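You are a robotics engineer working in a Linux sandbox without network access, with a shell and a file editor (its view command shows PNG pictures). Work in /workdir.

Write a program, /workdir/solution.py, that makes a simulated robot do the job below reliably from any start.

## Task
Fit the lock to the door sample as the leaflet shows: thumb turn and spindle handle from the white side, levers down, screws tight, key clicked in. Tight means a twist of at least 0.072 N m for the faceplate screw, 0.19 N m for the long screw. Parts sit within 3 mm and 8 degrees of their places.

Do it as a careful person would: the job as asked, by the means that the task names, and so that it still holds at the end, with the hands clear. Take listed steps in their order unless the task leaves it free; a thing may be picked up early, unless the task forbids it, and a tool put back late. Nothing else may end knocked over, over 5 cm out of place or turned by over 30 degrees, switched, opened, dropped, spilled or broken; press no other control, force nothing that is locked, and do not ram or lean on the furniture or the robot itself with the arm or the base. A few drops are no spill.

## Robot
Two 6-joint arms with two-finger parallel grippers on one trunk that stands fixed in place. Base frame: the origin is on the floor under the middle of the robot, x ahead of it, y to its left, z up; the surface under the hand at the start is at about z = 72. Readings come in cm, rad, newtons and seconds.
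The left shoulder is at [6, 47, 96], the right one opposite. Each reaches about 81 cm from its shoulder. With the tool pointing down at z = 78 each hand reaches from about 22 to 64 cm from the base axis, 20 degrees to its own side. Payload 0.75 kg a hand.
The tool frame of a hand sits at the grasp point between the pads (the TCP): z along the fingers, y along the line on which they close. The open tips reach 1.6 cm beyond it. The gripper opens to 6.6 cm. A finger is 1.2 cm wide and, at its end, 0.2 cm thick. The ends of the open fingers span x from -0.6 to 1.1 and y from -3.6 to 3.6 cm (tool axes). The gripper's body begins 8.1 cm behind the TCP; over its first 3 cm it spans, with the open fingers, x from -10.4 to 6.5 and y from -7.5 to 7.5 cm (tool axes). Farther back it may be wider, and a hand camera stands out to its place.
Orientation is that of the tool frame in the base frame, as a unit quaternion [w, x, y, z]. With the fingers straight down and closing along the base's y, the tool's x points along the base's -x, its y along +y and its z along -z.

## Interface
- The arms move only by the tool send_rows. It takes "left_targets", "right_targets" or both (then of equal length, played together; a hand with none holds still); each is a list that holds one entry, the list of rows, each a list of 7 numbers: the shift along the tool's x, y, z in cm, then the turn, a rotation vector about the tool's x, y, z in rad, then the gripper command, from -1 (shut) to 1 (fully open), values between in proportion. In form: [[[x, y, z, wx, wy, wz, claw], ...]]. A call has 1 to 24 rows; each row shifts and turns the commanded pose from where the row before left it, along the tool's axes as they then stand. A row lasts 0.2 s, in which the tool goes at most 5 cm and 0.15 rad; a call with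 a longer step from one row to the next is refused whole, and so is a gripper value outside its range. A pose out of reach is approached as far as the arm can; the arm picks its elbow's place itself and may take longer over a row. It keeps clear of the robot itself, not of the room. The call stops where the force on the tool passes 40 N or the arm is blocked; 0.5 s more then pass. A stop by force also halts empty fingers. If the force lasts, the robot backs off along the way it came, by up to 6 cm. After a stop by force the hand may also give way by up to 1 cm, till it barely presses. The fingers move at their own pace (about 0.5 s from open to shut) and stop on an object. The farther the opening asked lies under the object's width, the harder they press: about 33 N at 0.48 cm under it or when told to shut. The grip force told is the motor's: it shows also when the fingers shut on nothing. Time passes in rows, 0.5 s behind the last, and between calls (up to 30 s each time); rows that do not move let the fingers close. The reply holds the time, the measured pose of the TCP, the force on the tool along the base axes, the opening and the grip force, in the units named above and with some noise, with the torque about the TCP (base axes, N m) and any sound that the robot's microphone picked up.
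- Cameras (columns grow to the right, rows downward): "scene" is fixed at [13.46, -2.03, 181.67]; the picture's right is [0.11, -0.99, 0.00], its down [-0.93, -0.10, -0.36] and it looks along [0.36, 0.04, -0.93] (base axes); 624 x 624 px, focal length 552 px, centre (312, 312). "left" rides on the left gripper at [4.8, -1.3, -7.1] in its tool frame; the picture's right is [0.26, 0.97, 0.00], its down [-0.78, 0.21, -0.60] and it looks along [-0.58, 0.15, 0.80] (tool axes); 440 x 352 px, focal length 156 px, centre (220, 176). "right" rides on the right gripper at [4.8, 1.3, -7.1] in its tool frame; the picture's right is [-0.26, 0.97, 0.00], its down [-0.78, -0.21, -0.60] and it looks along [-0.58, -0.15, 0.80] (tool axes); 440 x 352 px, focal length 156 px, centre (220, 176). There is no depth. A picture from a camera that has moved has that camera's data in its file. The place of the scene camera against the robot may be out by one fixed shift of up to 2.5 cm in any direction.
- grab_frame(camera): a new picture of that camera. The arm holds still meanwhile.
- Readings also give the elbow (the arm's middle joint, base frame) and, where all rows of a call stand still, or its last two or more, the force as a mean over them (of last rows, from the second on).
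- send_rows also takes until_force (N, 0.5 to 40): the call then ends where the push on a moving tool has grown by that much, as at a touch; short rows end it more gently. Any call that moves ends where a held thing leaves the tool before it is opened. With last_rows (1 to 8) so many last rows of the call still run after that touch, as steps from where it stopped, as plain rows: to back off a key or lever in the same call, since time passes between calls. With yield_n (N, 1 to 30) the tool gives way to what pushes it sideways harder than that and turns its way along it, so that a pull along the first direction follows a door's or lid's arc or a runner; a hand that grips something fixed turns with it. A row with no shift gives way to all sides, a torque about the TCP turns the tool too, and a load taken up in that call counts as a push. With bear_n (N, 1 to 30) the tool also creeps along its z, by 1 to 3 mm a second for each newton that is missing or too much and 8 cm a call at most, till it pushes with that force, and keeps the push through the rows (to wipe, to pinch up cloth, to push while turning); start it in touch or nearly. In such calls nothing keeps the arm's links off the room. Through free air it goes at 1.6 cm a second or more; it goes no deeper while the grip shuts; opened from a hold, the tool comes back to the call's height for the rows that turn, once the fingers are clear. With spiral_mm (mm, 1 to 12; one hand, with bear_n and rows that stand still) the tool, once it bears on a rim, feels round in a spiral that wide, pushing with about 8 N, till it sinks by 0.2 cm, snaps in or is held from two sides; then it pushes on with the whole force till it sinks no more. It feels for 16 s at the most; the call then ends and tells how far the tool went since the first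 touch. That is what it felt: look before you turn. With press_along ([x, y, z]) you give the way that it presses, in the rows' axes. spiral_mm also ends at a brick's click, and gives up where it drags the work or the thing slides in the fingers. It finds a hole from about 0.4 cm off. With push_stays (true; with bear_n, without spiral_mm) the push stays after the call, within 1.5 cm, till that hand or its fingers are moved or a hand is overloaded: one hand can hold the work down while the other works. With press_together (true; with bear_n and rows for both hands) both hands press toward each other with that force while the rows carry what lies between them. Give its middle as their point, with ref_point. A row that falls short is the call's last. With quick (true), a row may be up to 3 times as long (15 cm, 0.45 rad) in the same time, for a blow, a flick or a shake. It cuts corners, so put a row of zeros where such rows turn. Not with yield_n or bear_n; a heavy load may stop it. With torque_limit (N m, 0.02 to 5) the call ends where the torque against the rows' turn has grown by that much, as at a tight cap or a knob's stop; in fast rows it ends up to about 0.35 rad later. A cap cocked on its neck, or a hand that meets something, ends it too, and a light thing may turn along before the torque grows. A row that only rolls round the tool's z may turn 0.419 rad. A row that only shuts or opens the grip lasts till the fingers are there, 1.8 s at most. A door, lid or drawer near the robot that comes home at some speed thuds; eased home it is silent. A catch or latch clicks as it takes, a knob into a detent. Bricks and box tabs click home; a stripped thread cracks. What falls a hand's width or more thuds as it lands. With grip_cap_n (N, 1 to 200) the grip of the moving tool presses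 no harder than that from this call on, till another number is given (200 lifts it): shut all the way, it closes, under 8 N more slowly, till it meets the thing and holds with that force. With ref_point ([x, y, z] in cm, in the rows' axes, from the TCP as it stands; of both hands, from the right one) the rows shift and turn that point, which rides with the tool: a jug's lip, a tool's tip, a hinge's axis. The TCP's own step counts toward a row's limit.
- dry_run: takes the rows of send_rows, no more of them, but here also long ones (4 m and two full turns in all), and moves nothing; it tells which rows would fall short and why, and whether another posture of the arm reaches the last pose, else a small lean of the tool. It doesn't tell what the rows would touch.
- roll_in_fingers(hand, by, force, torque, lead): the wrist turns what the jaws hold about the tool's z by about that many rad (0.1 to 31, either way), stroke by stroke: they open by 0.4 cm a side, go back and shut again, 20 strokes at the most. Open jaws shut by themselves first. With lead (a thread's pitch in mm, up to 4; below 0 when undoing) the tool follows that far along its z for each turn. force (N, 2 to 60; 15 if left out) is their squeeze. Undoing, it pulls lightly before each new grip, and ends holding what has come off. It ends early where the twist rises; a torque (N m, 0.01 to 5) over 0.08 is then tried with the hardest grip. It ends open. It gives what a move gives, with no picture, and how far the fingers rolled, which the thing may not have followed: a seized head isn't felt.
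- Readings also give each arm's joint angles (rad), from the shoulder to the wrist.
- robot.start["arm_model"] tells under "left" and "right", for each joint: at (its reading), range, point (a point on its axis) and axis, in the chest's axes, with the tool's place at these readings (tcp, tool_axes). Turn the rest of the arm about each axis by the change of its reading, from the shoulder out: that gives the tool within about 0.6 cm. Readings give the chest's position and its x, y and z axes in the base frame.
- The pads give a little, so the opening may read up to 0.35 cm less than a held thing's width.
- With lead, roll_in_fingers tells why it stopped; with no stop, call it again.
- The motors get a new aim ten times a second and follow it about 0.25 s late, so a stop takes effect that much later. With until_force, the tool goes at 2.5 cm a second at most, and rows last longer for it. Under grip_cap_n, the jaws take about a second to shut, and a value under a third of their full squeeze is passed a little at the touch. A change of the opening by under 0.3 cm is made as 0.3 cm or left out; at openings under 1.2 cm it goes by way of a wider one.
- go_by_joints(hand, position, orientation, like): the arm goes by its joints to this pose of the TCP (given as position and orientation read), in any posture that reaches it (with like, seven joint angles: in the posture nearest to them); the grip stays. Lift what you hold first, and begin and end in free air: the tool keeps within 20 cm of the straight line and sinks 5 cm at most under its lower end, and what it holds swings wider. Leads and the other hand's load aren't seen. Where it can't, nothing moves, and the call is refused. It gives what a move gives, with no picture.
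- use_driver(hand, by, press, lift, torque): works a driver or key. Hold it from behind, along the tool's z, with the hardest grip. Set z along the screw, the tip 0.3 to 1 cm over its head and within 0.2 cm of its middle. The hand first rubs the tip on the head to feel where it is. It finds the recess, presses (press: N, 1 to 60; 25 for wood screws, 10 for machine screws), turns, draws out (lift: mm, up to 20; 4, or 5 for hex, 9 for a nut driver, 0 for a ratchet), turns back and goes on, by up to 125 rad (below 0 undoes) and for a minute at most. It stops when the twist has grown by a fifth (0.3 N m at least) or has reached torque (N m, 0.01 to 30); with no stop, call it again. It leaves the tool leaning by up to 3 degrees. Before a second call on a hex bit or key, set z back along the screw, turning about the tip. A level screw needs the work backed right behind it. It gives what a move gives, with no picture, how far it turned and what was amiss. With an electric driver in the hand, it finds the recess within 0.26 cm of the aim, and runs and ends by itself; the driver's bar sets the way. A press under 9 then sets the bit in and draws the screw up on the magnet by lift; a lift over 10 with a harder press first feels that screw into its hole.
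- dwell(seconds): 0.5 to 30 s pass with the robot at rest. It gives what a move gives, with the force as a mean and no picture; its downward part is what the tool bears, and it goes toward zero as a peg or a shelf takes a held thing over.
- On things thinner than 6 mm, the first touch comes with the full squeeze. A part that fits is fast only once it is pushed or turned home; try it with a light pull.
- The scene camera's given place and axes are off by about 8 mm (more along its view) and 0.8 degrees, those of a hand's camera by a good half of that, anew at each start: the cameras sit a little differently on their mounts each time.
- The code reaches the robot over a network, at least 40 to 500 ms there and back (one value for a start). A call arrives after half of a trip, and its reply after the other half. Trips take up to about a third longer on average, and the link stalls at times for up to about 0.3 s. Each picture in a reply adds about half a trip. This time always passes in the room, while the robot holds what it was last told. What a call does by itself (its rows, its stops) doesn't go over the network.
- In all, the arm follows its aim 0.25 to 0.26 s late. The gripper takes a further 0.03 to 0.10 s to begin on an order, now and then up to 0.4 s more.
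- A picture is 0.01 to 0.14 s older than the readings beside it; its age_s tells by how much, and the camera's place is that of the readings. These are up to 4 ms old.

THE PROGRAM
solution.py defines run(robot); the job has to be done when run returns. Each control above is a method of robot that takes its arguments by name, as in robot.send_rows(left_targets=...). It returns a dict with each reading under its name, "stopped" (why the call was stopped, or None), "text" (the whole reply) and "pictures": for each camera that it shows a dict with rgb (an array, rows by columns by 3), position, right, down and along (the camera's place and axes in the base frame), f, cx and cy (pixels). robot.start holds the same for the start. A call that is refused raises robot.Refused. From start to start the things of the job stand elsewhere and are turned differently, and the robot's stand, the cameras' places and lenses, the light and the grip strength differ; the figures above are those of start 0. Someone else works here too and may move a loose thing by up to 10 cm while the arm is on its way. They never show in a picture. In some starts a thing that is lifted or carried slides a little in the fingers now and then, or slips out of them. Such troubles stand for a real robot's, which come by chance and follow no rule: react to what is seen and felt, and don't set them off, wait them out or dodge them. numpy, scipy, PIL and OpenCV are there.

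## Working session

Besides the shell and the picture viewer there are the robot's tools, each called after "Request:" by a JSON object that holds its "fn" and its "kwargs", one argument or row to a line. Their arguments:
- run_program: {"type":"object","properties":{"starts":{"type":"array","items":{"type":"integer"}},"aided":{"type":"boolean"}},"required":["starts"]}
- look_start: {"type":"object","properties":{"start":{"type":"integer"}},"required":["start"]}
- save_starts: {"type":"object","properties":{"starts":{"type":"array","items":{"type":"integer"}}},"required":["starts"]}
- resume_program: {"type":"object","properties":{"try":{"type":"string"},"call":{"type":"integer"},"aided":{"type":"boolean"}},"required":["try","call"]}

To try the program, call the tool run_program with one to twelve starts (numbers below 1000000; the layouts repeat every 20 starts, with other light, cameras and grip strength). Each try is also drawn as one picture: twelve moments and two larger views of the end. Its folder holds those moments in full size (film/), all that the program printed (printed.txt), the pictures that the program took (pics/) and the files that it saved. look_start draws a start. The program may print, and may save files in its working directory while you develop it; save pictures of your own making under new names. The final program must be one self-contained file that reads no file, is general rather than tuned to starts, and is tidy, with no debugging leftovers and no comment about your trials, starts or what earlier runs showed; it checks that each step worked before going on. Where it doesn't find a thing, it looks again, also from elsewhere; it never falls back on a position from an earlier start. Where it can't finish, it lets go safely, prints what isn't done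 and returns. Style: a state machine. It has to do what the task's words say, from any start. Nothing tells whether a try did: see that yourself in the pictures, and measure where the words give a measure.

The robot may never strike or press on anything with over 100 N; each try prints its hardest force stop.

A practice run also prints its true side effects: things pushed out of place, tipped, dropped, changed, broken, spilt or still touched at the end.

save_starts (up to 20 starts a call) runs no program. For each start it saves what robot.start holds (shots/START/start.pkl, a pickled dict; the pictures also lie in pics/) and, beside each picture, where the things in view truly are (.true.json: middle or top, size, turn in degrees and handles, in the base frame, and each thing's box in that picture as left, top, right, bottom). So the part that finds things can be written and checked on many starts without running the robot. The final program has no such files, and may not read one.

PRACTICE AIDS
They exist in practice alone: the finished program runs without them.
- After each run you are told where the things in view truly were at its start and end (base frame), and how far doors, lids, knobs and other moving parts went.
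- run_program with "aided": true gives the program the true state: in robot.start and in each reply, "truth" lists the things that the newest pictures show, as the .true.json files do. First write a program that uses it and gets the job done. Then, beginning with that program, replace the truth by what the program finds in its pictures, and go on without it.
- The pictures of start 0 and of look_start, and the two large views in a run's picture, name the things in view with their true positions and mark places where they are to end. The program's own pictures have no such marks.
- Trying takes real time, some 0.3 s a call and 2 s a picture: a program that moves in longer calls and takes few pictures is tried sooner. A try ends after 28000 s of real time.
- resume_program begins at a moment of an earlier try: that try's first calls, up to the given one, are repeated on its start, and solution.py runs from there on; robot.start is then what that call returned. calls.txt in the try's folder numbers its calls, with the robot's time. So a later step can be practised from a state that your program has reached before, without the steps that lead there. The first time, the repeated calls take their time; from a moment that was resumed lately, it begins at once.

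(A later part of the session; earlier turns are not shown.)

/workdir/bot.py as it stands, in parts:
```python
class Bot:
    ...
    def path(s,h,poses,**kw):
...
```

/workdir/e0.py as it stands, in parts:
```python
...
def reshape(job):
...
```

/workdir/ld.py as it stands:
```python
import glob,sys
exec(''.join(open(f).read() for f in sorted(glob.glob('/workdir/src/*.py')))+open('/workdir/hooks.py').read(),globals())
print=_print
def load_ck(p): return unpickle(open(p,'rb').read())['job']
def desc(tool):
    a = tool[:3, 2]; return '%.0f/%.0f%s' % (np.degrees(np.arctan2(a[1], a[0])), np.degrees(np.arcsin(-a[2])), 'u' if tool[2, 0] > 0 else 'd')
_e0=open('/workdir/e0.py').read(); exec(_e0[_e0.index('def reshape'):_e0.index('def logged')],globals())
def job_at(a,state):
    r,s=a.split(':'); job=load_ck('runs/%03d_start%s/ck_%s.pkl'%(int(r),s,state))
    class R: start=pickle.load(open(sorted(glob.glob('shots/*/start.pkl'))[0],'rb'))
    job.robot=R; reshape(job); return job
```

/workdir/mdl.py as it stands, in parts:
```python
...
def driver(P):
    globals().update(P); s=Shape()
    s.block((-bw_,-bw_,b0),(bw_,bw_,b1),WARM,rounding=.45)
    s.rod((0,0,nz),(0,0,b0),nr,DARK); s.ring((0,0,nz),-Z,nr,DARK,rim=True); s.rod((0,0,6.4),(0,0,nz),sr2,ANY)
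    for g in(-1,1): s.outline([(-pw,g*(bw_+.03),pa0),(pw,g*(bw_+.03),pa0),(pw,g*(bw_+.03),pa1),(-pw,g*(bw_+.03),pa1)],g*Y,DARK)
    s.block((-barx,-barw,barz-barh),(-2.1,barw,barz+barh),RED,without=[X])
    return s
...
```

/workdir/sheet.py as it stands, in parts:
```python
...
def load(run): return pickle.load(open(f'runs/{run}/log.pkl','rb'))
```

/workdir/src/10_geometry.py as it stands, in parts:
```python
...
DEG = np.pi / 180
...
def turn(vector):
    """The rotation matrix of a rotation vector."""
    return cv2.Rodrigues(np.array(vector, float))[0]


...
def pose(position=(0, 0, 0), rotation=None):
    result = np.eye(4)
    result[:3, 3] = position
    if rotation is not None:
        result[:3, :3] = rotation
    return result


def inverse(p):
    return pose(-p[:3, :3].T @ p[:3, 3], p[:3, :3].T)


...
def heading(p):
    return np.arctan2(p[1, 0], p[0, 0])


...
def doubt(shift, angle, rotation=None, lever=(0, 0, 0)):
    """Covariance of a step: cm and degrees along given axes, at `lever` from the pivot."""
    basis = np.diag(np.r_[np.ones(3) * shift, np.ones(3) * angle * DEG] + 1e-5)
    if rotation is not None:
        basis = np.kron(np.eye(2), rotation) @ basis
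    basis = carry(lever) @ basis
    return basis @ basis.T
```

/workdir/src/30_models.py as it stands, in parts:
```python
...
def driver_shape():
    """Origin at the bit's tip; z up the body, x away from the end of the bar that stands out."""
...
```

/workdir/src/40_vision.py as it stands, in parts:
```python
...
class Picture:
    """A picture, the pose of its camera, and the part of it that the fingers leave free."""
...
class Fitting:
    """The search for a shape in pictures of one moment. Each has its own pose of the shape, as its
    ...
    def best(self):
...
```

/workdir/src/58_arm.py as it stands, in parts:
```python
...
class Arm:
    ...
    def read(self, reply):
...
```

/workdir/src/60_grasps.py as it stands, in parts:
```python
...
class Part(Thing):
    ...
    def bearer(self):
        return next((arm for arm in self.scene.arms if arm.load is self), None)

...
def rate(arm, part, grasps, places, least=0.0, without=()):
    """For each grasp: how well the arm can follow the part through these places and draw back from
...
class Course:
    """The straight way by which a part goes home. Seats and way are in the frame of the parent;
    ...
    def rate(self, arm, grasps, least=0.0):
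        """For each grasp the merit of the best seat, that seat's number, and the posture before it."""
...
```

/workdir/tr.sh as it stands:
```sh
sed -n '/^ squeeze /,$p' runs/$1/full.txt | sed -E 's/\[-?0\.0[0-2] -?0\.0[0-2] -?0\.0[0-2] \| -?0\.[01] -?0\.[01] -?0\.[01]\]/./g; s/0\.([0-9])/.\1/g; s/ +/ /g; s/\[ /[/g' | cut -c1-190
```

```bash
cd /workdir && cat > t_d1.py <<'EOF'
exec(open('ld.py').read())
P=pickle.load(open('runs/145_start416/fits.pkl','rb'))
for p in P:
    if p['name']=='driver': print(p['n'],p['arm'],'sup %.2f'%p['support'],'guess %.1f fit %.1f'%(np.degrees(heading(p['guess'])),np.degrees(heading(p['pose']))),'tool',desc(p['tool']),p['pose'][:3,3])
EOF
python3 t_d1.py; grep -n -A22 "^def driver_shape" src/30_models.py; grep -n -A12 "^def tool_block_shape" src/30_models.py; sh tr.sh 145_start416 | sed -n '1,24p' | cut -c1-160; grep -c "heard: pop" runs/145*/full.txt
```

```text
98 right sup 0.79 guess 30.0 fit 30.9 tool -8/41u [ 62.02 -34.6   72.72]
99 right sup 0.86 guess 31.0 fit 30.9 tool 31/10u [ 62.   -34.68  72.71]
100 right sup 0.80 guess 30.9 fit 30.9 tool 31/10u [ 61.98 -34.63  72.65]
101 right sup 0.78 guess 30.8 fit 31.1 tool 31/10u [ 61.78 -34.65  80.49]
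102 left sup 0.77 guess 99.2 fit 99.4 tool -81/13u [36.3   0.44 87.71]
103 right sup 0.77 guess 99.2 fit 99.4 tool 100/6u [36.35  0.29 87.69]
104 left sup 0.78 guess 99.4 fit 99.5 tool -82/13u [36.34  0.38 87.68]
105 right sup 0.78 guess 99.4 fit 99.5 tool 100/6u [36.32  0.35 87.69]
106 left sup 0.82 guess 99.5 fit 100.2 tool -81/14u [36.25  0.34 87.46]
107 right sup 0.82 guess 99.5 fit 100.2 tool 100/6u [36.26  0.32 87.45]
114 left sup 0.76 guess 179.8 fit 179.5 tool -1/10u [59.    4.95 94.35]
115 right sup 0.76 guess 179.8 fit 179.5 tool 78/21u [58.98  4.95 94.22]
122 left sup 0.71 guess 179.6 fit 179.1 tool -1/10u [59.05  5.04 92.45]
123 right sup 0.71 guess 179.6 fit 179.0 tool 78/21u [59.04  5.02 92.43]
130 left sup 0.79 guess 179.9 fit 179.9 tool 0/10u [39.01  5.01 94.46]
131 right sup 0.79 guess 179.9 fit 179.9 tool 98/31u [39.    5.01 94.43]
138 left sup 0.78 guess 179.9 fit -180.0 tool 0/11u [38.97  5.02 92.34]
139 right sup 0.78 guess 179.9 fit -180.0 tool 98/31u [38.97  5.03 92.31]
140 right sup 0.79 guess 84.9 fit 84.6 tool 82/-2u [51.27 -1.27 90.32]
141 left sup 0.79 guess 84.9 fit 84.6 tool -91/22u [51.24 -1.18 90.34]
142 right sup 0.73 guess 84.7 fit 84.7 tool 82/-3u [51.27 -1.06 90.44]
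143 left sup 0.73 guess 84.7 fit 84.7 tool -91/22u [51.28 -1.02 90.41]
144 right sup 0.79 guess 84.9 fit 85.3 tool 80/-2u [51.22 -1.2  90.38]
145 left sup 0.79 guess 84.9 fit 85.3 tool -91/22u [51.23 -1.19 90.39]
148 right sup 0.68 guess 48.7 fit 48.6 tool 47/10u [ 61.98 -34.7   81.36]
150 right sup 0.70 guess 48.8 fit 48.8 tool 47/10u [ 62.12 -34.71  80.03]
151 right sup 0.83 guess 49.0 fit 48.6 tool 47/9u [ 62.1  -34.66  72.68]
195 right sup 0.84 guess 48.6 fit 48.6 tool -3/42u [ 62.13 -34.59  72.72]
196 right sup 0.89 guess 48.6 fit 48.7 tool 49/9u [ 62.1  -34.62  72.7 ]
197 right sup 0.87 guess 48.6 fit 48.6 tool 49/9u [ 62.1  -34.62  72.7 ]
198 right sup 0.81 guess 48.6 fit 48.5 tool 48/9u [ 62.33 -34.52  80.77]
205 right sup 0.68 guess 99.9 fit 99.5 tool 100/10u [43.67  5.3  94.11]
206 left sup 0.68 guess 99.9 fit 99.5 tool 10/8d [43.66  5.34 93.91]
213 right sup 0.70 guess 99.9 fit 99.9 tool 100/11u [43.82  5.22 92.43]
214 left sup 0.70 guess 99.9 fit 99.9 tool 10/8d [43.81  5.22 92.41]
217 right sup 0.79 guess 49.1 fit 49.8 tool 49/11u [ 62.21 -34.73  80.92]
219 right sup 0.79 guess 49.0 fit 49.1 tool 48/11u [ 61.8  -34.56  79.98]
220 right sup 0.68 guess 48.6 fit 49.2 tool 48/11u [ 62.31 -34.49  72.74]
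103:def driver_shape():
104-    """Origin at the bit's tip; z up the body, x away from the end of the bar that stands out."""
105-    s = Shape()
106-    s.tint("yellow", (0, 0, 12), (0, 0, 21.5), 3)
107-    s.tint("red", (-2.7, 0, 10.2), (-2, 0, 10.2), 2)
108-    s.block((-2.1, -2.1, 11.15), (2.1, 2.1, 22), WARM, 0.5, rounding=0.7)
109-    s.rod((0, 0, 9.4), (0, 0, 11.15), 1.4, DARK)
110-    s.rod((0, 0, 8.6), (0, 0, 9.4), 0.63, DARK, taper=0.96)
111-    s.ring((0, 0, 9.4), -Z, 1.4, DARK, 0.5, rim=True)
112-    s.ring((0, 0, 8.6), -Z, 0.63, DARK, rim=True)
113-    s.rod((0, 0, 0.8), (0, 0, 8.6), 0.32)
114-    s.rod((0, 0, 0), (0, 0, 0.8), 0.08, ANY, 3, taper=0.275)
115-    s.ring((0, 0, 0), -Z, 0.08, ANY, 3, rim=True)
116-    for y in (-2.11, 2.11):
117-        s.outline([(-1.3, y, 12.6), (1.3, y, 12.6), (1.3, y, 19), (-1.3, y, 19)], np.sign(y) * Y, DARK, 0.5)
118-    s.block((-3.0, -0.39, 9.78), (-1.35, 0.39, 10.64), RED, 0.5, without=[X])
119-    return s
120-
121-
122-def screw_shape(length):
123-    """Origin on top of the head; z up."""
124-    s = Shape()
125-    s.STEP, s.LEAST, s.length = 0.1, 0.45, length
170:def tool_block_shape():
171-    s = block_shape((-3.5, -5.25, 0), (3.5, 5.25, 7))
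172-    s.LEAST = 0.48
173-    s.ring((0, 0, 7), Z, 0.52, DARK, 3)
174-    return s
175-
176-
177-def leaflet_shape():
178-    """Origin under the middle of its foot; the board leans back along x."""
179-    s = Shape()
180-    s.STEP, s.LEAST = 0.8, 0.65
181-    low, high = np.array([-9.65, 0, 0.2]), np.array([5.3, 0, 26.5])
182-    face = unit(np.cross(high - low, Y))
 squeeze socket handle -92/32u 89/42u [5.99 15.45 84.37] [5.46 -.09 85.2 ]
 ~c819 l n2 miss [-.05 .05 -.43] | l [.04 -.00 -.02 | .1 -.1 -.0] F[-13 11 5] lag1.6 w1.6 | r [-.00 .00 -.01 | -.0 .2 -.2] F[-8 -8 1] lag1.4 w1.7
 ~c820 r n3 miss [-.09 -.01 -.24] | l . F[-11 9 6] lag1.6 w1.6 | r [-.07 .19 .03 | .2 .2 -.4] F[-4 -4 0] lag1.8 w1.7
 ~c821 l n3 miss [-.1 -.01 -.23] | l . F[-10 13 5] lag2.5 w1.6 | r . F[-3 -4 0] lag1.8 w1.7
 ~c822 r n3 miss [-.09 -.01 -.22] | l . F[-9 11 5] lag2.5 w1.6 | r . F[1 -5 1] lag3.0 w1.7
 ~c823 l n3 miss [-.09 -.01 -.22] | l . F[-5 12 4] lag3.4 w1.6 | r . F[-1 -6 0] lag3.0 w1.7
 ~c824 r n3 miss [-.08 .09 -.2 ] | l . F[-8 13 4] lag3.4 w1.6 | r [-.03 .02 -.11 | .1 .2 -.4] F[-8 -13 0] lag4.1 w1.7
 ~c825 l n3 miss [-.07 .09 -.2 ] | l . F[-5 15 3] lag4.5 w1.6 | r . F[-3 -11 2] lag4.1 w1.7
 ~c826 r n3 miss [-.06 .09 -.11] | l . F[-6 14 3] lag4.5 w1.6 | r [.00 .10 -.03 | .2 -.2 -.2] F[-3 -13 2] lag5.1 w1.6
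 ~c827 l n3 miss [-.06 .09 -.11] | l . F[-9 20 5] lag5.5 w1.6 | r . F[-5 -16 2] lag5.1 w1.6
 ~c828 r n3 miss [-.04 .07 -.09] | l . F[-9 19 4] lag5.5 w1.6 | r . F[0 -15 2] lag6.3 w1.6
 ~c829 l n1 miss [-.03 .02 -.04] | l [-.01 -.23 -.08 | -.4 .1 -.3] F[-7 20 2] lag6.3 w1.5 | r [.01 .05 .03 | .1 -.0 -.0] F[0 -14 2] lag6.3 w1.6
 [830] heard: snap
 ~c830 r n2 miss [0. .04 .01] | l . F[-7 20 4] lag6.3 w1.5 | r [.02 .05 -.03 | .1 -.1 -.1] F[-3 -20 0] lag7.5 w1.6
 [831] heard: pop
 ~c831 l n5 miss [-.12 .18 .04] | l [-.22 .18 -.25 | .5 .3 .1] F[5 -2 -6] lag1.9 w3.5 | r [-.13 .03 -.15 | .1 .1 -.1] F[5 4 -2] lag2.2 w3.6
 ~c832 l rest n0 miss [.01 .19 -.06] | l [.04 -.02 .04 | -.1 -.2 -.0] F[4 -1 -2] lag1.5 w3.5 | r [.12 -.10 -.00 | -.0 -.1 -.1] F[3 3 -3] lag2.2 w3.6
 ~c833 r rest n0 miss [.1 .26 -.1 ] | l . F[4 -2 -2] lag1.5 w3.5 | r [.06 -.04 -.07 | .1 .1 -.3] F[8 6 -2] lag2.0 w3.6
 squeezed [.1 .26 -.1 ]
 seat [.1 .26 -.1 ] []
 ~c834 r relax n1 miss [.09 .16 -.01] | l . F[3 -1 -2] lag1.5 w3.5 | r [.05 .01 -.04 | .1 -.1 -.3] F[7 5 -1] lag2.0 w3.6
 ~c835 r grip n2 miss [.09 .16 -.01] | l . F[3 -1 -2] lag1.5 w3.5 | r . F[6 4 -1] lag2.0 w3.6
 ~c836 r back_off n5 miss [.09 .16 -.01] | l . F[3 -1 -2] lag1.5 w3.5 | r [-.26 -2.66 1.98 | -.3 .2 -.0] F[9 7 -4] lag2.5 w3.6
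 ~c837 l withdraw.rest n0 miss [.09 .16 -.01] | l . F[2 1 -2] lag1.6 w3.5 | r . F[9 7 -3] lag2.5 w3.6
runs/145_start402/full.txt:0
runs/145_start403/full.txt:0
runs/145_start408/full.txt:0
runs/145_start410/full.txt:0
runs/145_start411/full.txt:0
runs/145_start416/full.txt:1
runs/145_start418/full.txt:0
```

```bash
cd /workdir && cat > t_d2.py <<'EOF'
exec(open('ld.py').read())
ims=[cv2.imread('runs/145_start416/fits/%03d.jpg'%n) for n in (151,219,220)]
H=max(i.shape[0] for i in ims); cv2.imwrite('v/a.png',cv2.resize(np.hstack([np.pad(i,((0,H-i.shape[0]),(0,4),(0,0))) for i in ims]),None,fx=2,fy=2,interpolation=cv2.INTER_CUBIC))
EOF
python3 t_d2.py; sed -n '515,527p' runs/145_start416/calls.txt; grep -n -B2 -A28 "def fit" src/50_scene.py; grep -n -A25 "def sight" src/50_scene.py
```

```text
515 925.1 s send_rows
516 928.9 s send_rows
517 929.8 s send_rows
518 931.0 s send_rows
519 932.1 s send_rows
520 933.3 s send_rows
521 934.5 s send_rows
522 935.6 s send_rows
523 936.6 s send_rows
524 938.2 s send_rows
525 938.2 s grab_frame
526 944.0 s send_rows
527 945.9 s send_rows
110-        self.update(effect, spread + covariance, difference(where, frame.pose), np.zeros((6, 6)))
111-
112:    def fit(self, views, thing, extra=np.zeros((6, 6))):
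113-        """Fits a thing to the arms' pictures near to where it is believed to be; returns also the prior."""
114-        effect = np.vstack([thing.effect(arm.camera) for arm in views])
115-        spread = (effect @ self.covariance @ effect.T + np.kron(np.eye(len(views)), doubt(0.015, 0.08))
116-                  + np.tile(extra, (len(views), len(views))))
117-        for arm, picture in views.items():
118-            picture.camera = arm.camera.pose
119-        solids = [self.solids(without=[thing]) + arm.other.solids() for arm in views]
120-        return Fitting(list(views.values()), solids, thing.shape, thing.pose, spread).best(), effect, spread
121-
122-    def sight(self, views, thing):
123-        """Learns from a picture of one arm or both where a thing is, also if it has shifted;
124-        tells whether they showed it."""
125-        fit, effect, spread = self.fit(views, thing)
126-        if thing.play is not None and fit.support < 0.78:
127-            turned = both(thing.pose[:3, :3])
128-            shift, _, wider = self.fit(views, thing, turned @ thing.play @ turned.T)
129-            step = shift.steps(thing.pose)
130-            rarity = min(0.07 + 0.02 * step @ np.linalg.solve(wider, step),
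131-                         0.2 if fit.support > thing.shape.LEAST else 0.1)
132-            if shift.support > max(fit.support + rarity, thing.shape.LEAST):
133-                thing.loosen(thing.play)
134-                fit, spread = shift, wider
135-        step = fit.steps(thing.pose)
136-        unmoved = thing.parent is None and step @ np.linalg.solve(spread, step) < 6
137-        seen = fit.support >= thing.shape.LEAST - 0.08 * unmoved and fit.extent >= 5
138-        if seen:
139-            self.update(effect, spread, step, fit.covariance)
140-        return seen
122:    def sight(self, views, thing):
123-        """Learns from a picture of one arm or both where a thing is, also if it has shifted;
124-        tells whether they showed it."""
125-        fit, effect, spread = self.fit(views, thing)
126-        if thing.play is not None and fit.support < 0.78:
127-            turned = both(thing.pose[:3, :3])
128-            shift, _, wider = self.fit(views, thing, turned @ thing.play @ turned.T)
129-            step = shift.steps(thing.pose)
130-            rarity = min(0.07 + 0.02 * step @ np.linalg.solve(wider, step),
131-                         0.2 if fit.support > thing.shape.LEAST else 0.1)
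132-            if shift.support > max(fit.support + rarity, thing.shape.LEAST):
133-                thing.loosen(thing.play)
134-                fit, spread = shift, wider
135-        step = fit.steps(thing.pose)
136-        unmoved = thing.parent is None and step @ np.linalg.solve(spread, step) < 6
137-        seen = fit.support >= thing.shape.LEAST - 0.08 * unmoved and fit.extent >= 5
138-        if seen:
139-            self.update(effect, spread, step, fit.covariance)
140-        return seen
```

View /workdir/v/a.png

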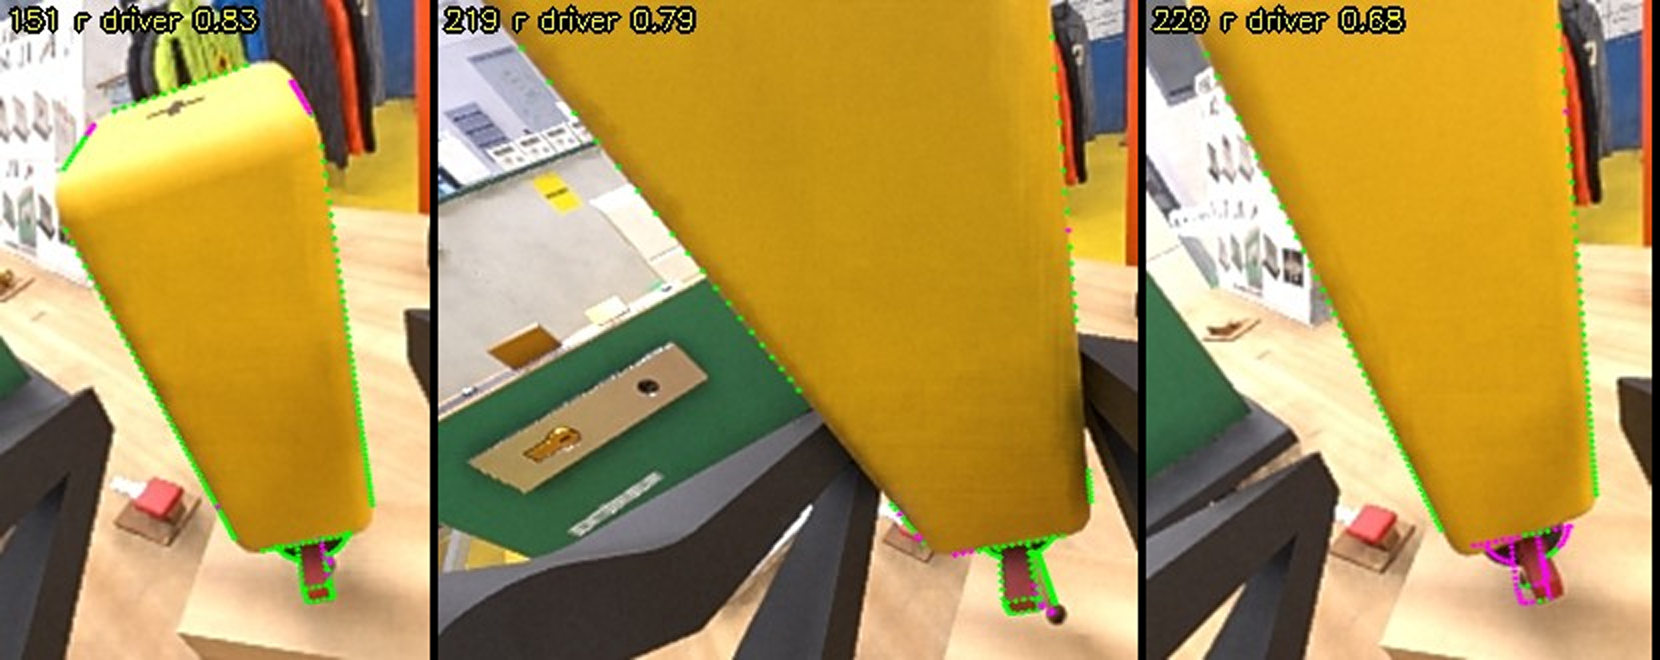

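```bash
cd /workdir && cat > t_d3.py <<'EOF'
exec(open('ld.py').read())
for d in sorted(glob.glob('runs/131_*')+glob.glob('runs/145_*')+glob.glob('runs/109_*')):
    a=d[5:8]+':'+d.split('start')[1]
    try: job=job_at(a,'STOW_AGAIN')
    except Exception as e: continue
    out=[]
    for ang in (-18,-9,0,9,18):
        c=Course(job.driver,job.block,[pose(0.6*Z,turn(Z*ang*DEG))],-Z,(0,0,0),6.4); m,_,q=c.rate(job.right,job.driver.held,-.2); out.append('%5.1f'%m[0])
        if ang==0: q0=q[0]
    print(a,job.driver.bearer.name,*out,q0)
P=pickle.load(open('runs/145_start416/fits.pkl','rb'))
EOF
python3 t_d3.py; ls *.py | tr '\n' ' '; grep -l "fits.pkl" *.py | head; grep -n "def doubt" -A12 src/10_geometry.py
```

```text
109:155 right   2.7   3.1   3.3   3.3   3.0 [0.05 0.56 1.73 1.82 1.03 0.78]
109:159 right  -inf   1.0   2.9   3.3   3.3 [0.1  0.39 2.05 2.41 0.87 0.46]
131:304 right   2.9   3.2   1.6  -inf   1.7 [ 0.34  0.64  1.59 -2.7   0.54 -0.39]
131:306 right   3.3   3.3   3.3   3.3   3.3 [0.07 0.43 1.97 1.95 1.02 0.7 ]
131:311 right   2.4   3.0   3.3   3.3   2.9 [ 0.46  0.63  1.6  -1.96  0.87 -0.81]
131:312 right   1.2  -inf   1.5   3.3   3.3 [0.08 0.48 1.88 2.74 0.62 0.31]
131:313 right   2.0  -inf   0.8   3.3   3.3 [0.12 0.45 1.91 2.84 0.66 0.19]
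131:315 right   2.7   3.1   3.3   3.3   2.9 [0.05 0.56 1.72 1.81 1.03 0.79]
131:317 right   2.0  -inf   0.7   3.3   3.2 [0.14 0.6  1.66 2.8  0.57 0.26]
145:402 right  -inf  -inf   1.6   2.6   3.3 [ 0.63  0.89  1.07 -1.3   1.73 -1.12]
145:403 right   3.4   3.2   2.5   1.4  -inf [-0.26  0.79  1.27  1.36  1.6   1.03]
145:408 right   2.8   2.6   1.0  -inf   1.0 [ 0.2   0.59  1.69 -2.72  0.58 -0.3 ]
145:410 right   2.8   2.0   0.8  -inf  -inf [-0.07  0.95  1.    1.38  1.82  1.16]
145:411 right   2.4   3.0   3.3   3.2   2.6 [ 0.46  0.64  1.6  -1.99  0.87 -0.78]
145:416 right  -inf   1.7   3.3   3.3   3.3 [0.06 0.42 1.97 2.38 0.77 0.4 ]
145:418 right   3.4   2.8   2.1   0.8  -inf [-0.19  0.84  1.16  1.34  1.58  1.1 ]
bot.py dev.py e0.py e1.py e2.py e3.py e4.py e5.py e6.py e7.py e8.py e9.py ed.py fl.py fs.py hooks.py kin.py lay.py ld.py main.py mdl.py mk.py mont.py p.py ps.py sheet.py solution.py t_a.py t_b.py t_c.py t_co.py t_d.py t_d1.py t_d2.py t_d3.py t_e.py t_f.py t_h.py t_k.py t_k2.py t_k3.py t_k4.py t_k5.py t_l.py t_ld.py t_li.py t_m.py t_p.py t_q.py t_r.py t_s.py t_s2.py t_s5.py t_sn.py t_u.py t_v.py t_w.py t_x.py t_z.py v_end.py x.py x0.py x1.py x2.py zs.py dev.py
fl.py
hooks.py
solution.py
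t_d1.py
t_d3.py
t_l.py
t_p.py
t_v.py
t_z.py
105:def doubt(shift, angle, rotation=None, lever=(0, 0, 0)):
106-    """Covariance of a step: cm and degrees along given axes, at `lever` from the pivot."""
107-    basis = np.diag(np.r_[np.ones(3) * shift, np.ones(3) * angle * DEG] + 1e-5)
108-    if rotation is not None:
109-        basis = np.kron(np.eye(2), rotation) @ basis
110-    basis = carry(lever) @ basis
111-    return basis @ basis.T
```

```bash
cd /workdir && cat t_l.py | head -30; grep -n "class Picture" -A22 src/40_vision.py; grep -n "def heading" -A4 src/10_geometry.py
```

```text
from ld import *
import collections
rng=np.random.default_rng(0)
R=collections.defaultdict(lambda:([],[]))
for r in ['078_start81','078_start94','078_start96','078_start98']:
    j=load_ck('runs/%s/ck_LOCK.pkl'%r); shapes={f.name:f.shape for f in j.scene.frames if isinstance(f,Thing)}
    P=pickle.load(open('runs/%s/fits.pkl'%r,'rb')); G=collections.defaultdict(list)
    for p in P: G[p['group']].append(p)
    for g,ps in G.items():
        n=ps[0]['name']
        if n in('fingers','door sample'): continue
        k=n.split()[-1]
        R[k][0].append(ps[0]['support'])
        if rng.random()<.5: continue
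        pics=[]
        for p in ps:
            q=Picture(dict(rgb=cv2.imdecode(p['rgb'],1),f=p['f'],cx=220,cy=176),p['camera']); q.free=np.unpackbits(p['free'])[:352*440].reshape(352,440).astype(bool); pics.append(q)
        d=unit(rng.normal(size=3)*[1,1,.3])*rng.uniform(2,4)
        guess=nudged(ps[0]['guess'],np.r_[d,rng.normal(size=3)*.2])
        f=Fitting(pics,[p['solids'] for p in ps],shapes[n],guess,ps[0]['spread']).best()
        if f.extent>=8: R[k][1].append((f.support,f.extent))
for k,(a,b) in R.items():
    a=np.array(a); a=a[a>0]; b=np.array(b)
    print(k,len(a),np.sort(a)[:8].round(2),'med %.2f'%np.median(a),'| wrong',len(b),' '.join('%.2f/%.0f'%tuple(x) for x in b[np.argsort(-b[:,0])][:8]))
12:class Picture:
13-    """A picture, the pose of its camera, and the part of it that the fingers leave free."""
14-    TURNS, SPREADS = 16, (15, 9, 5, 3, 1)
15-
16-    def __init__(self, data, camera):
17-        self.rgb = np.asarray(data["rgb"], np.float32)
18-        self.camera = camera
19-        self.f, self.centre = data["f"], np.array([data["cx"], data["cy"]]) - 0.5
20-        self.free = np.ones(self.rgb.shape[:2], bool)
21-        self.maps = {}
22-
23-    @cached_property
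24-    def channels(self):
25-        red, green, blue = cv2.split(self.rgb)
26-        channels = cv2.merge([(red + green + blue) / 3, 1.2 * (red - blue), 1.2 * (red - green)])
27-        return cv2.GaussianBlur(channels, (0, 0), 0.6)
28-
29-    @cached_property
30-    def gain(self):
31-        return 130 / (cv2.GaussianBlur(self.channels[..., 0], (0, 0), 5) + 40)
32-
33-    @cached_property
34-    def slopes(self):
90:def heading(p):
91-    return np.arctan2(p[1, 0], p[0, 0])
92-
93-
94-def cross_matrix(v):
```

```bash
cd /workdir && cat > t_d4.py <<'EOF'
exec(open('ld.py').read())
S=driver_shape()
for d in sorted(glob.glob('runs/145_*')+glob.glob('runs/131_*')):
    if not os.path.exists(d+'/fits.pkl'): continue
    P=[p for p in pickle.load(open(d+'/fits.pkl','rb')) if p['name']=='driver']
    for a,p in zip(P,P[1:]):
        if p['pose'][2,3]<73.5 and a['pose'][2,3]>75:
            q=Picture(dict(rgb=cv2.imdecode(p['rgb'],1),f=p['f'],cx=220,cy=176),p['camera']); q.free=np.unpackbits(p['free'])[:352*440].reshape(352,440).astype(bool)
            out=[]
            for off in (0,-10,10,-20,20):
                g=p['guess']@pose(rotation=turn(Z*off*DEG))
                f=Fitting([q],[p['solids']],S,g,p['spread']+doubt(0,[0,0,10])).best(); out.append('%d: %.0f (%.2f)'%(off,np.degrees(heading(inverse(p['guess'])@f.poses[0])),f.support))
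            print(d[5:],'%.2f'%p['support'],*out)
EOF
python3 t_d4.py
```

```text
131_start304 0.71 0: -1 (0.71) -10: -1 (0.72) 10: -0 (0.71) -20: -1 (0.72) 20: -0 (0.71)
131_start304 0.74 0: -0 (0.74) -10: -1 (0.74) 10: 0 (0.74) -20: -1 (0.74) 20: 0 (0.74)
131_start306 0.90 0: 0 (0.90) -10: 0 (0.90) 10: 0 (0.90) -20: 0 (0.90) 20: 0 (0.90)
131_start306 0.91 0: -1 (0.91) -10: -1 (0.91) 10: -1 (0.91) -20: -1 (0.92) 20: -0 (0.91)
131_start311 0.86 0: 0 (0.86) -10: 0 (0.86) 10: 1 (0.86) -20: -0 (0.86) 20: 23 (0.62)
131_start311 0.88 0: -0 (0.88) -10: -0 (0.88) 10: 0 (0.88) -20: -0 (0.88) 20: 0 (0.88)
131_start312 0.75 0: 0 (0.75) -10: 0 (0.75) 10: 1 (0.75) -20: -0 (0.75) 20: 1 (0.75)
131_start312 0.77 0: 1 (0.77) -10: 0 (0.77) 10: 1 (0.77) -20: -0 (0.77) 20: 1 (0.77)
131_start313 0.77 0: -0 (0.77) -10: -0 (0.76) 10: 0 (0.77) -20: -0 (0.77) 20: 0 (0.76)
131_start313 0.79 0: 0 (0.79) -10: -0 (0.79) 10: 0 (0.79) -20: -0 (0.79) 20: 1 (0.79)
131_start315 0.90 0: -0 (0.90) -10: -0 (0.90) 10: -0 (0.90) -20: -0 (0.90) 20: -0 (0.90)
131_start315 0.88 0: -1 (0.88) -10: -1 (0.88) 10: -1 (0.88) -20: -1 (0.88) 20: -1 (0.88)
131_start317 0.78 0: 0 (0.78) -10: 0 (0.78) 10: 1 (0.78) -20: -0 (0.77) 20: 1 (0.78)
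131_start317 0.82 0: -0 (0.82) -10: -0 (0.82) 10: 0 (0.82) -20: -0 (0.82) 20: 0 (0.82)
145_start402 0.84 0: -0 (0.84) -10: -0 (0.84) 10: 0 (0.84) -20: -0 (0.84) 20: 0 (0.84)
145_start402 0.86 0: -0 (0.86) -10: -1 (0.86) 10: -0 (0.86) -20: -1 (0.86) 20: -0 (0.86)
145_start403 0.78 0: -0 (0.77) -10: -0 (0.78) 10: -0 (0.78) -20: -0 (0.78) 20: 0 (0.78)
145_start403 0.79 0: 0 (0.79) -10: -0 (0.79) 10: 0 (0.79) -20: -0 (0.79) 20: 0 (0.79)
145_start408 0.78 0: -1 (0.78) -10: -1 (0.79) 10: -0 (0.78) -20: -1 (0.78) 20: -0 (0.78)
145_start408 0.79 0: -0 (0.79) -10: -1 (0.79) 10: -0 (0.79) -20: -1 (0.79) 20: -0 (0.79)
145_start410 0.90 0: -0 (0.90) -10: -0 (0.90) 10: -0 (0.90) -20: -1 (0.90) 20: 0 (0.90)
145_start410 0.94 0: -0 (0.94) -10: -0 (0.94) 10: -0 (0.94) -20: -0 (0.94) 20: 0 (0.94)
145_start411 0.76 0: -1 (0.77) -10: -2 (0.77) 10: -1 (0.76) -20: -2 (0.77) 20: -0 (0.75)
145_start411 0.68 0: -0 (0.68) -10: -1 (0.68) 10: 0 (0.68) -20: -1 (0.68) 20: 1 (0.68)
145_start416 0.83 0: -1 (0.83) -10: -2 (0.84) 10: -1 (0.83) -20: -2 (0.83) 20: -0 (0.83)
145_start416 0.68 0: 12 (0.88) -10: 12 (0.88) 10: 12 (0.88) -20: -10 (0.66) 20: 12 (0.88)
145_start418 0.85 0: 0 (0.85) -10: -0 (0.85) 10: 0 (0.85) -20: -0 (0.85) 20: 0 (0.85)
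145_start418 0.92 0: 1 (0.93) -10: 1 (0.93) 10: 1 (0.93) -20: 1 (0.93) 20: 1 (0.92)
```

```bash
cd /workdir && for s in 402 403 408 410 411 418; do echo $s; sh tr.sh 145_start$s | sed -n '/heard: snap/,/squeezed/p' | sed -n '1,6p' | cut -c1-150; done; sh tr.sh 145_start416 | grep -A5 "908\] heard" | cut -c1-150; grep -n "squeeze key" runs/1[0-4]*/full.txt runs/09*/full.txt | head
```

```text
402
 [780] heard: snap
 ~c780 r n3 miss [.05 .36 -.04] | l [-.01 -.11 .04 | -.1 .1 .0] F[-7 18 6] lag5.3 w1.6 | r [-.03 .09 -.07 | -.1 -.1 -.1] F[-7 -21 1] lag5.9 w1.6
 ~c781 l n2 miss [.05 .36 -.04] | l . F[-10 22 5] lag6.5 w1.6 | r . F[-6 -22 1] lag5.9 w1.6
 ~c782 r n2 miss [.05 .36 -.03] | l . F[-9 24 5] lag6.5 w1.6 | r . F[-10 -26 2] lag7.1 w1.6
 ~c783 l n5 miss [.3 -.01 -.01] | l [.05 -.10 .07 | -.3 -.2 -.0] F[5 0 -1] lag1.3 w3.6 | r [.23 .04 .35 | .3 .1 -.3] F[-4 -2 0] lag.8 w3.5
 ~c784 l rest n0 miss [.36 -.01 -.05] | l . F[-1 2 0] lag1.4 w3.6 | r [.05 -.04 -.00 | .0 -.0 -.1] F[-3 -2 -1] lag.8 w3.5
403
 [697] heard: snap
 ~c697 l n3 miss [-.03 .12 -.07] | l [-.01 -.23 -.00 | .0 .0 .3] F[-8 19 4] lag5.3 w1.6 | r [-.04 .03 -.02 | -.1 .0 .1] F[-9 -18 2] lag4.9 w1.7
 ~c698 r n3 miss [-.05 .14 .01] | l . F[-6 19 3] lag5.3 w1.6 | r [-.03 .08 -.02 | -.1 .3 -.1] F[-8 -18 0] lag6.0 w1.7
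 ~c699 l n2 miss [-.05 .14 .01] | l . F[-6 24 5] lag6.6 w1.6 | r . F[-7 -19 0] lag6.0 w1.7
 ~c700 r n1 miss [-.02 .13 .09] | l . F[-7 25 5] lag6.6 w1.6 | r [.02 .08 .01 | -.0 -.2 -.1] F[-6 -21 1] lag7.2 w1.6
 ~c701 l n5 miss [.03 .07 -.03] | l [.04 .11 .14 | -.1 .2 -.1] F[-3 1 -1] lag.4 w3.6 | r [.05 -.12 .06 | .0 .3 .0] F[0 1 -2] lag1.7 w3.6
408
 [686] heard: snap
 ~c686 l n3 miss [.04 .03 -.16] | l [-.01 -.04 .02 | -.1 .1 .1] F[-9 20 5] lag5.5 w1.6 | r [-.02 .05 -.02 | .1 -.0 -.0] F[-2 -14 1] lag4.9 w1.5
 ~c687 r n3 miss [.04 .03 -.15] | l . F[-9 20 6] lag5.5 w1.6 | r . F[-4 -18 3] lag6.1 w1.5
 ~c688 l n2 miss [.04 .03 -.15] | l . F[-9 24 5] lag6.6 w1.6 | r . F[-3 -20 2] lag6.1 w1.5
 ~c689 r n1 miss [.02 .03 -.16] | l [-.01 -.04 -.01 | -.1 .0 .0] F[-8 22 4] lag6.6 w1.5 | r . F[-4 -21 2] lag7.3 w1.5
 ~c690 l n5 miss [.07 -.09 -.07] | l [.06 -.02 .02 | -.0 -.2 -.0] F[0 0 -1] lag1.5 w3.5 | r [.03 .10 .08 | .5 .3 -.2] F[5 3 -2] lag1.6 w3.5
410
 [745] heard: snap
 ~c745 l n5 18 miss [.09 .27 .36] | l [-.07 -.21 -.08 | .0 .4 .0] F[-11 21 2] lag6.4 w1.6 | r [.03 .34 -.27 | .2 .1 .4] F[-13 -25 3] lag7.0 w1.5
 ~c746 l n5 miss [.25 .25 .38] | l [-.01 -.15 -.07 | .2 -.6 -.3] F[7 -2 -3] lag1.7 w3.5 | r [.12 .02 .01 | .1 .1 -.5] F[7 3 -2] lag2.3 w3.5
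 ~c747 l rest n0 miss [.35 .23 .31] | l [.05 .08 -.00 | -.1 -.1 .0] F[2 0 -1] lag1.5 w3.5 | r [.09 -.08 .02 | .0 -.1 -.1] F[7 4 -2] lag2.3 w3.5
 ~c748 r rest n0 miss [.42 .16 .33] | l . F[2 0 -1] lag1.5 w3.5 | r [.05 .03 .05 | .2 .1 -.2] F[2 1 -1] lag2.0 w3.5
 squeezed [.42 .16 .33]
411
 [682] heard: snap
 ~c682 l n2 miss [.08 .08 -.11] | l [.00 -.07 .03 | -.1 .1 .0] F[-10 22 2] lag7.3 w1.6 | r [-.04 .05 -.01 | -.0 .1 -.1] F[-7 -16 2] lag5.5 w1.7
 ~c683 r n2 miss [.08 .1 -.02] | l . F[-8 21 2] lag7.3 w1.6 | r [.01 .09 -.03 | .0 -.0 .0] F[-8 -19 2] lag6.6 w1.7
 ~c684 l n5 miss [.18 .08 -.03] | l [-.05 .32 -.33 | .0 .3 -.1] F[-2 1 -2] lag2.0 w3.6 | r [.10 -.01 -.00 | .3 -.0 -.0] F[6 3 -2] lag1.7 w3.6
 ~c685 l rest n0 miss [.21 .08 -.06] | l [.03 .05 -.00 | .0 -.2 -.1] F[3 -1 -1] lag1.7 w3.6 | r [.02 -.03 -.00 | -.0 -.0 -.0] F[7 3 -2] lag1.7 w3.6
 ~c686 r rest n0 miss [.17 .12 -.08] | l . F[2 -2 -1] lag1.7 w3.6 | r [-.02 -.02 -.03 | -.1 -.0 .2] F[-2 -1 -2] lag1.7 w3.6
418
 [670] heard: snap
 ~c670 r n3 miss [.11 .16 -.12] | l [-.03 -.05 -.00 | -.0 .0 -.1] F[-6 20 2] lag5.7 w1.6 | r [.01 .08 -.08 | -.1 -.0 -.0] F[-5 -20 1] lag5.4 w1.6
 ~c671 l n2 miss [.13 .17 -.12] | l [-.02 -.07 -.01 | .0 .1 .2] F[-6 24 3] lag7.0 w1.6 | r . F[-6 -19 1] lag5.5 w1.6
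 ~c672 r n1 miss [.13 .18 -.02] | l . F[-6 24 3] lag7.0 w1.5 | r [.00 .10 -.02 | .1 -.1 -.0] F[-3 -20 -1] lag6.4 w1.5
 ~c673 l n5 miss [.22 -0. .08] | l [-.05 -.03 .07 | -.3 -.1 -.3] F[-2 1 -1] lag.4 w3.6 | r [.07 .11 .15 | .4 .3 -.2] F[0 0 -1] lag1.4 w3.5
 ~c674 l rest n0 miss [.19 .01 .06] | l [-.01 .07 -.12 | .3 .1 -.1] F[1 -1 1] lag.6 w3.6 | r . F[0 0 -1] lag1.4 w3.5
 [908] heard: snap
 ~c908 r n3 miss [.09 .31 -.34] | l [.01 -.04 .03 | -.2 .1 .0] F[-4 19 2] lag5.3 w1.6 | r [-.07 .05 -.06 | -.0 .2 -.1] F[-11 -22 3] lag6.2 w1.6
 ~c909 l n1 miss [.08 .35 -.29] | l [.01 -.07 -.00 | -.3 -.1 .0] F[-4 20 2] lag6.3 w1.6 | r [-.00 .05 -.05 | .0 -.1 .1] F[-11 -24 3] lag6.2 w1.6
 ~c910 r n2 miss [.07 .39 -.23] | l [.01 -.02 .03 | -.1 -.0 .0] F[-5 19 2] lag6.3 w1.5 | r [-.02 .07 -.07 | .3 .1 -.0] F[-9 -24 3] lag7.4 w1.6
 ~c911 l n5 miss [.08 .28 -.17] | l [.06 .02 .04 | .1 -.0 .0] F[1 0 -1] lag1.2 w3.5 | r [.00 .06 .10 | .2 .2 -.2] F[-2 0 -1] lag2.1 w3.5
 ~c912 l rest n0 miss [.16 .36 -.29] | l . F[-1 1 0] lag1.3 w3.5 | r [.07 -.12 -.06 | -.2 -.0 -.0] F[1 0 -2] lag2.1 w3.5
```

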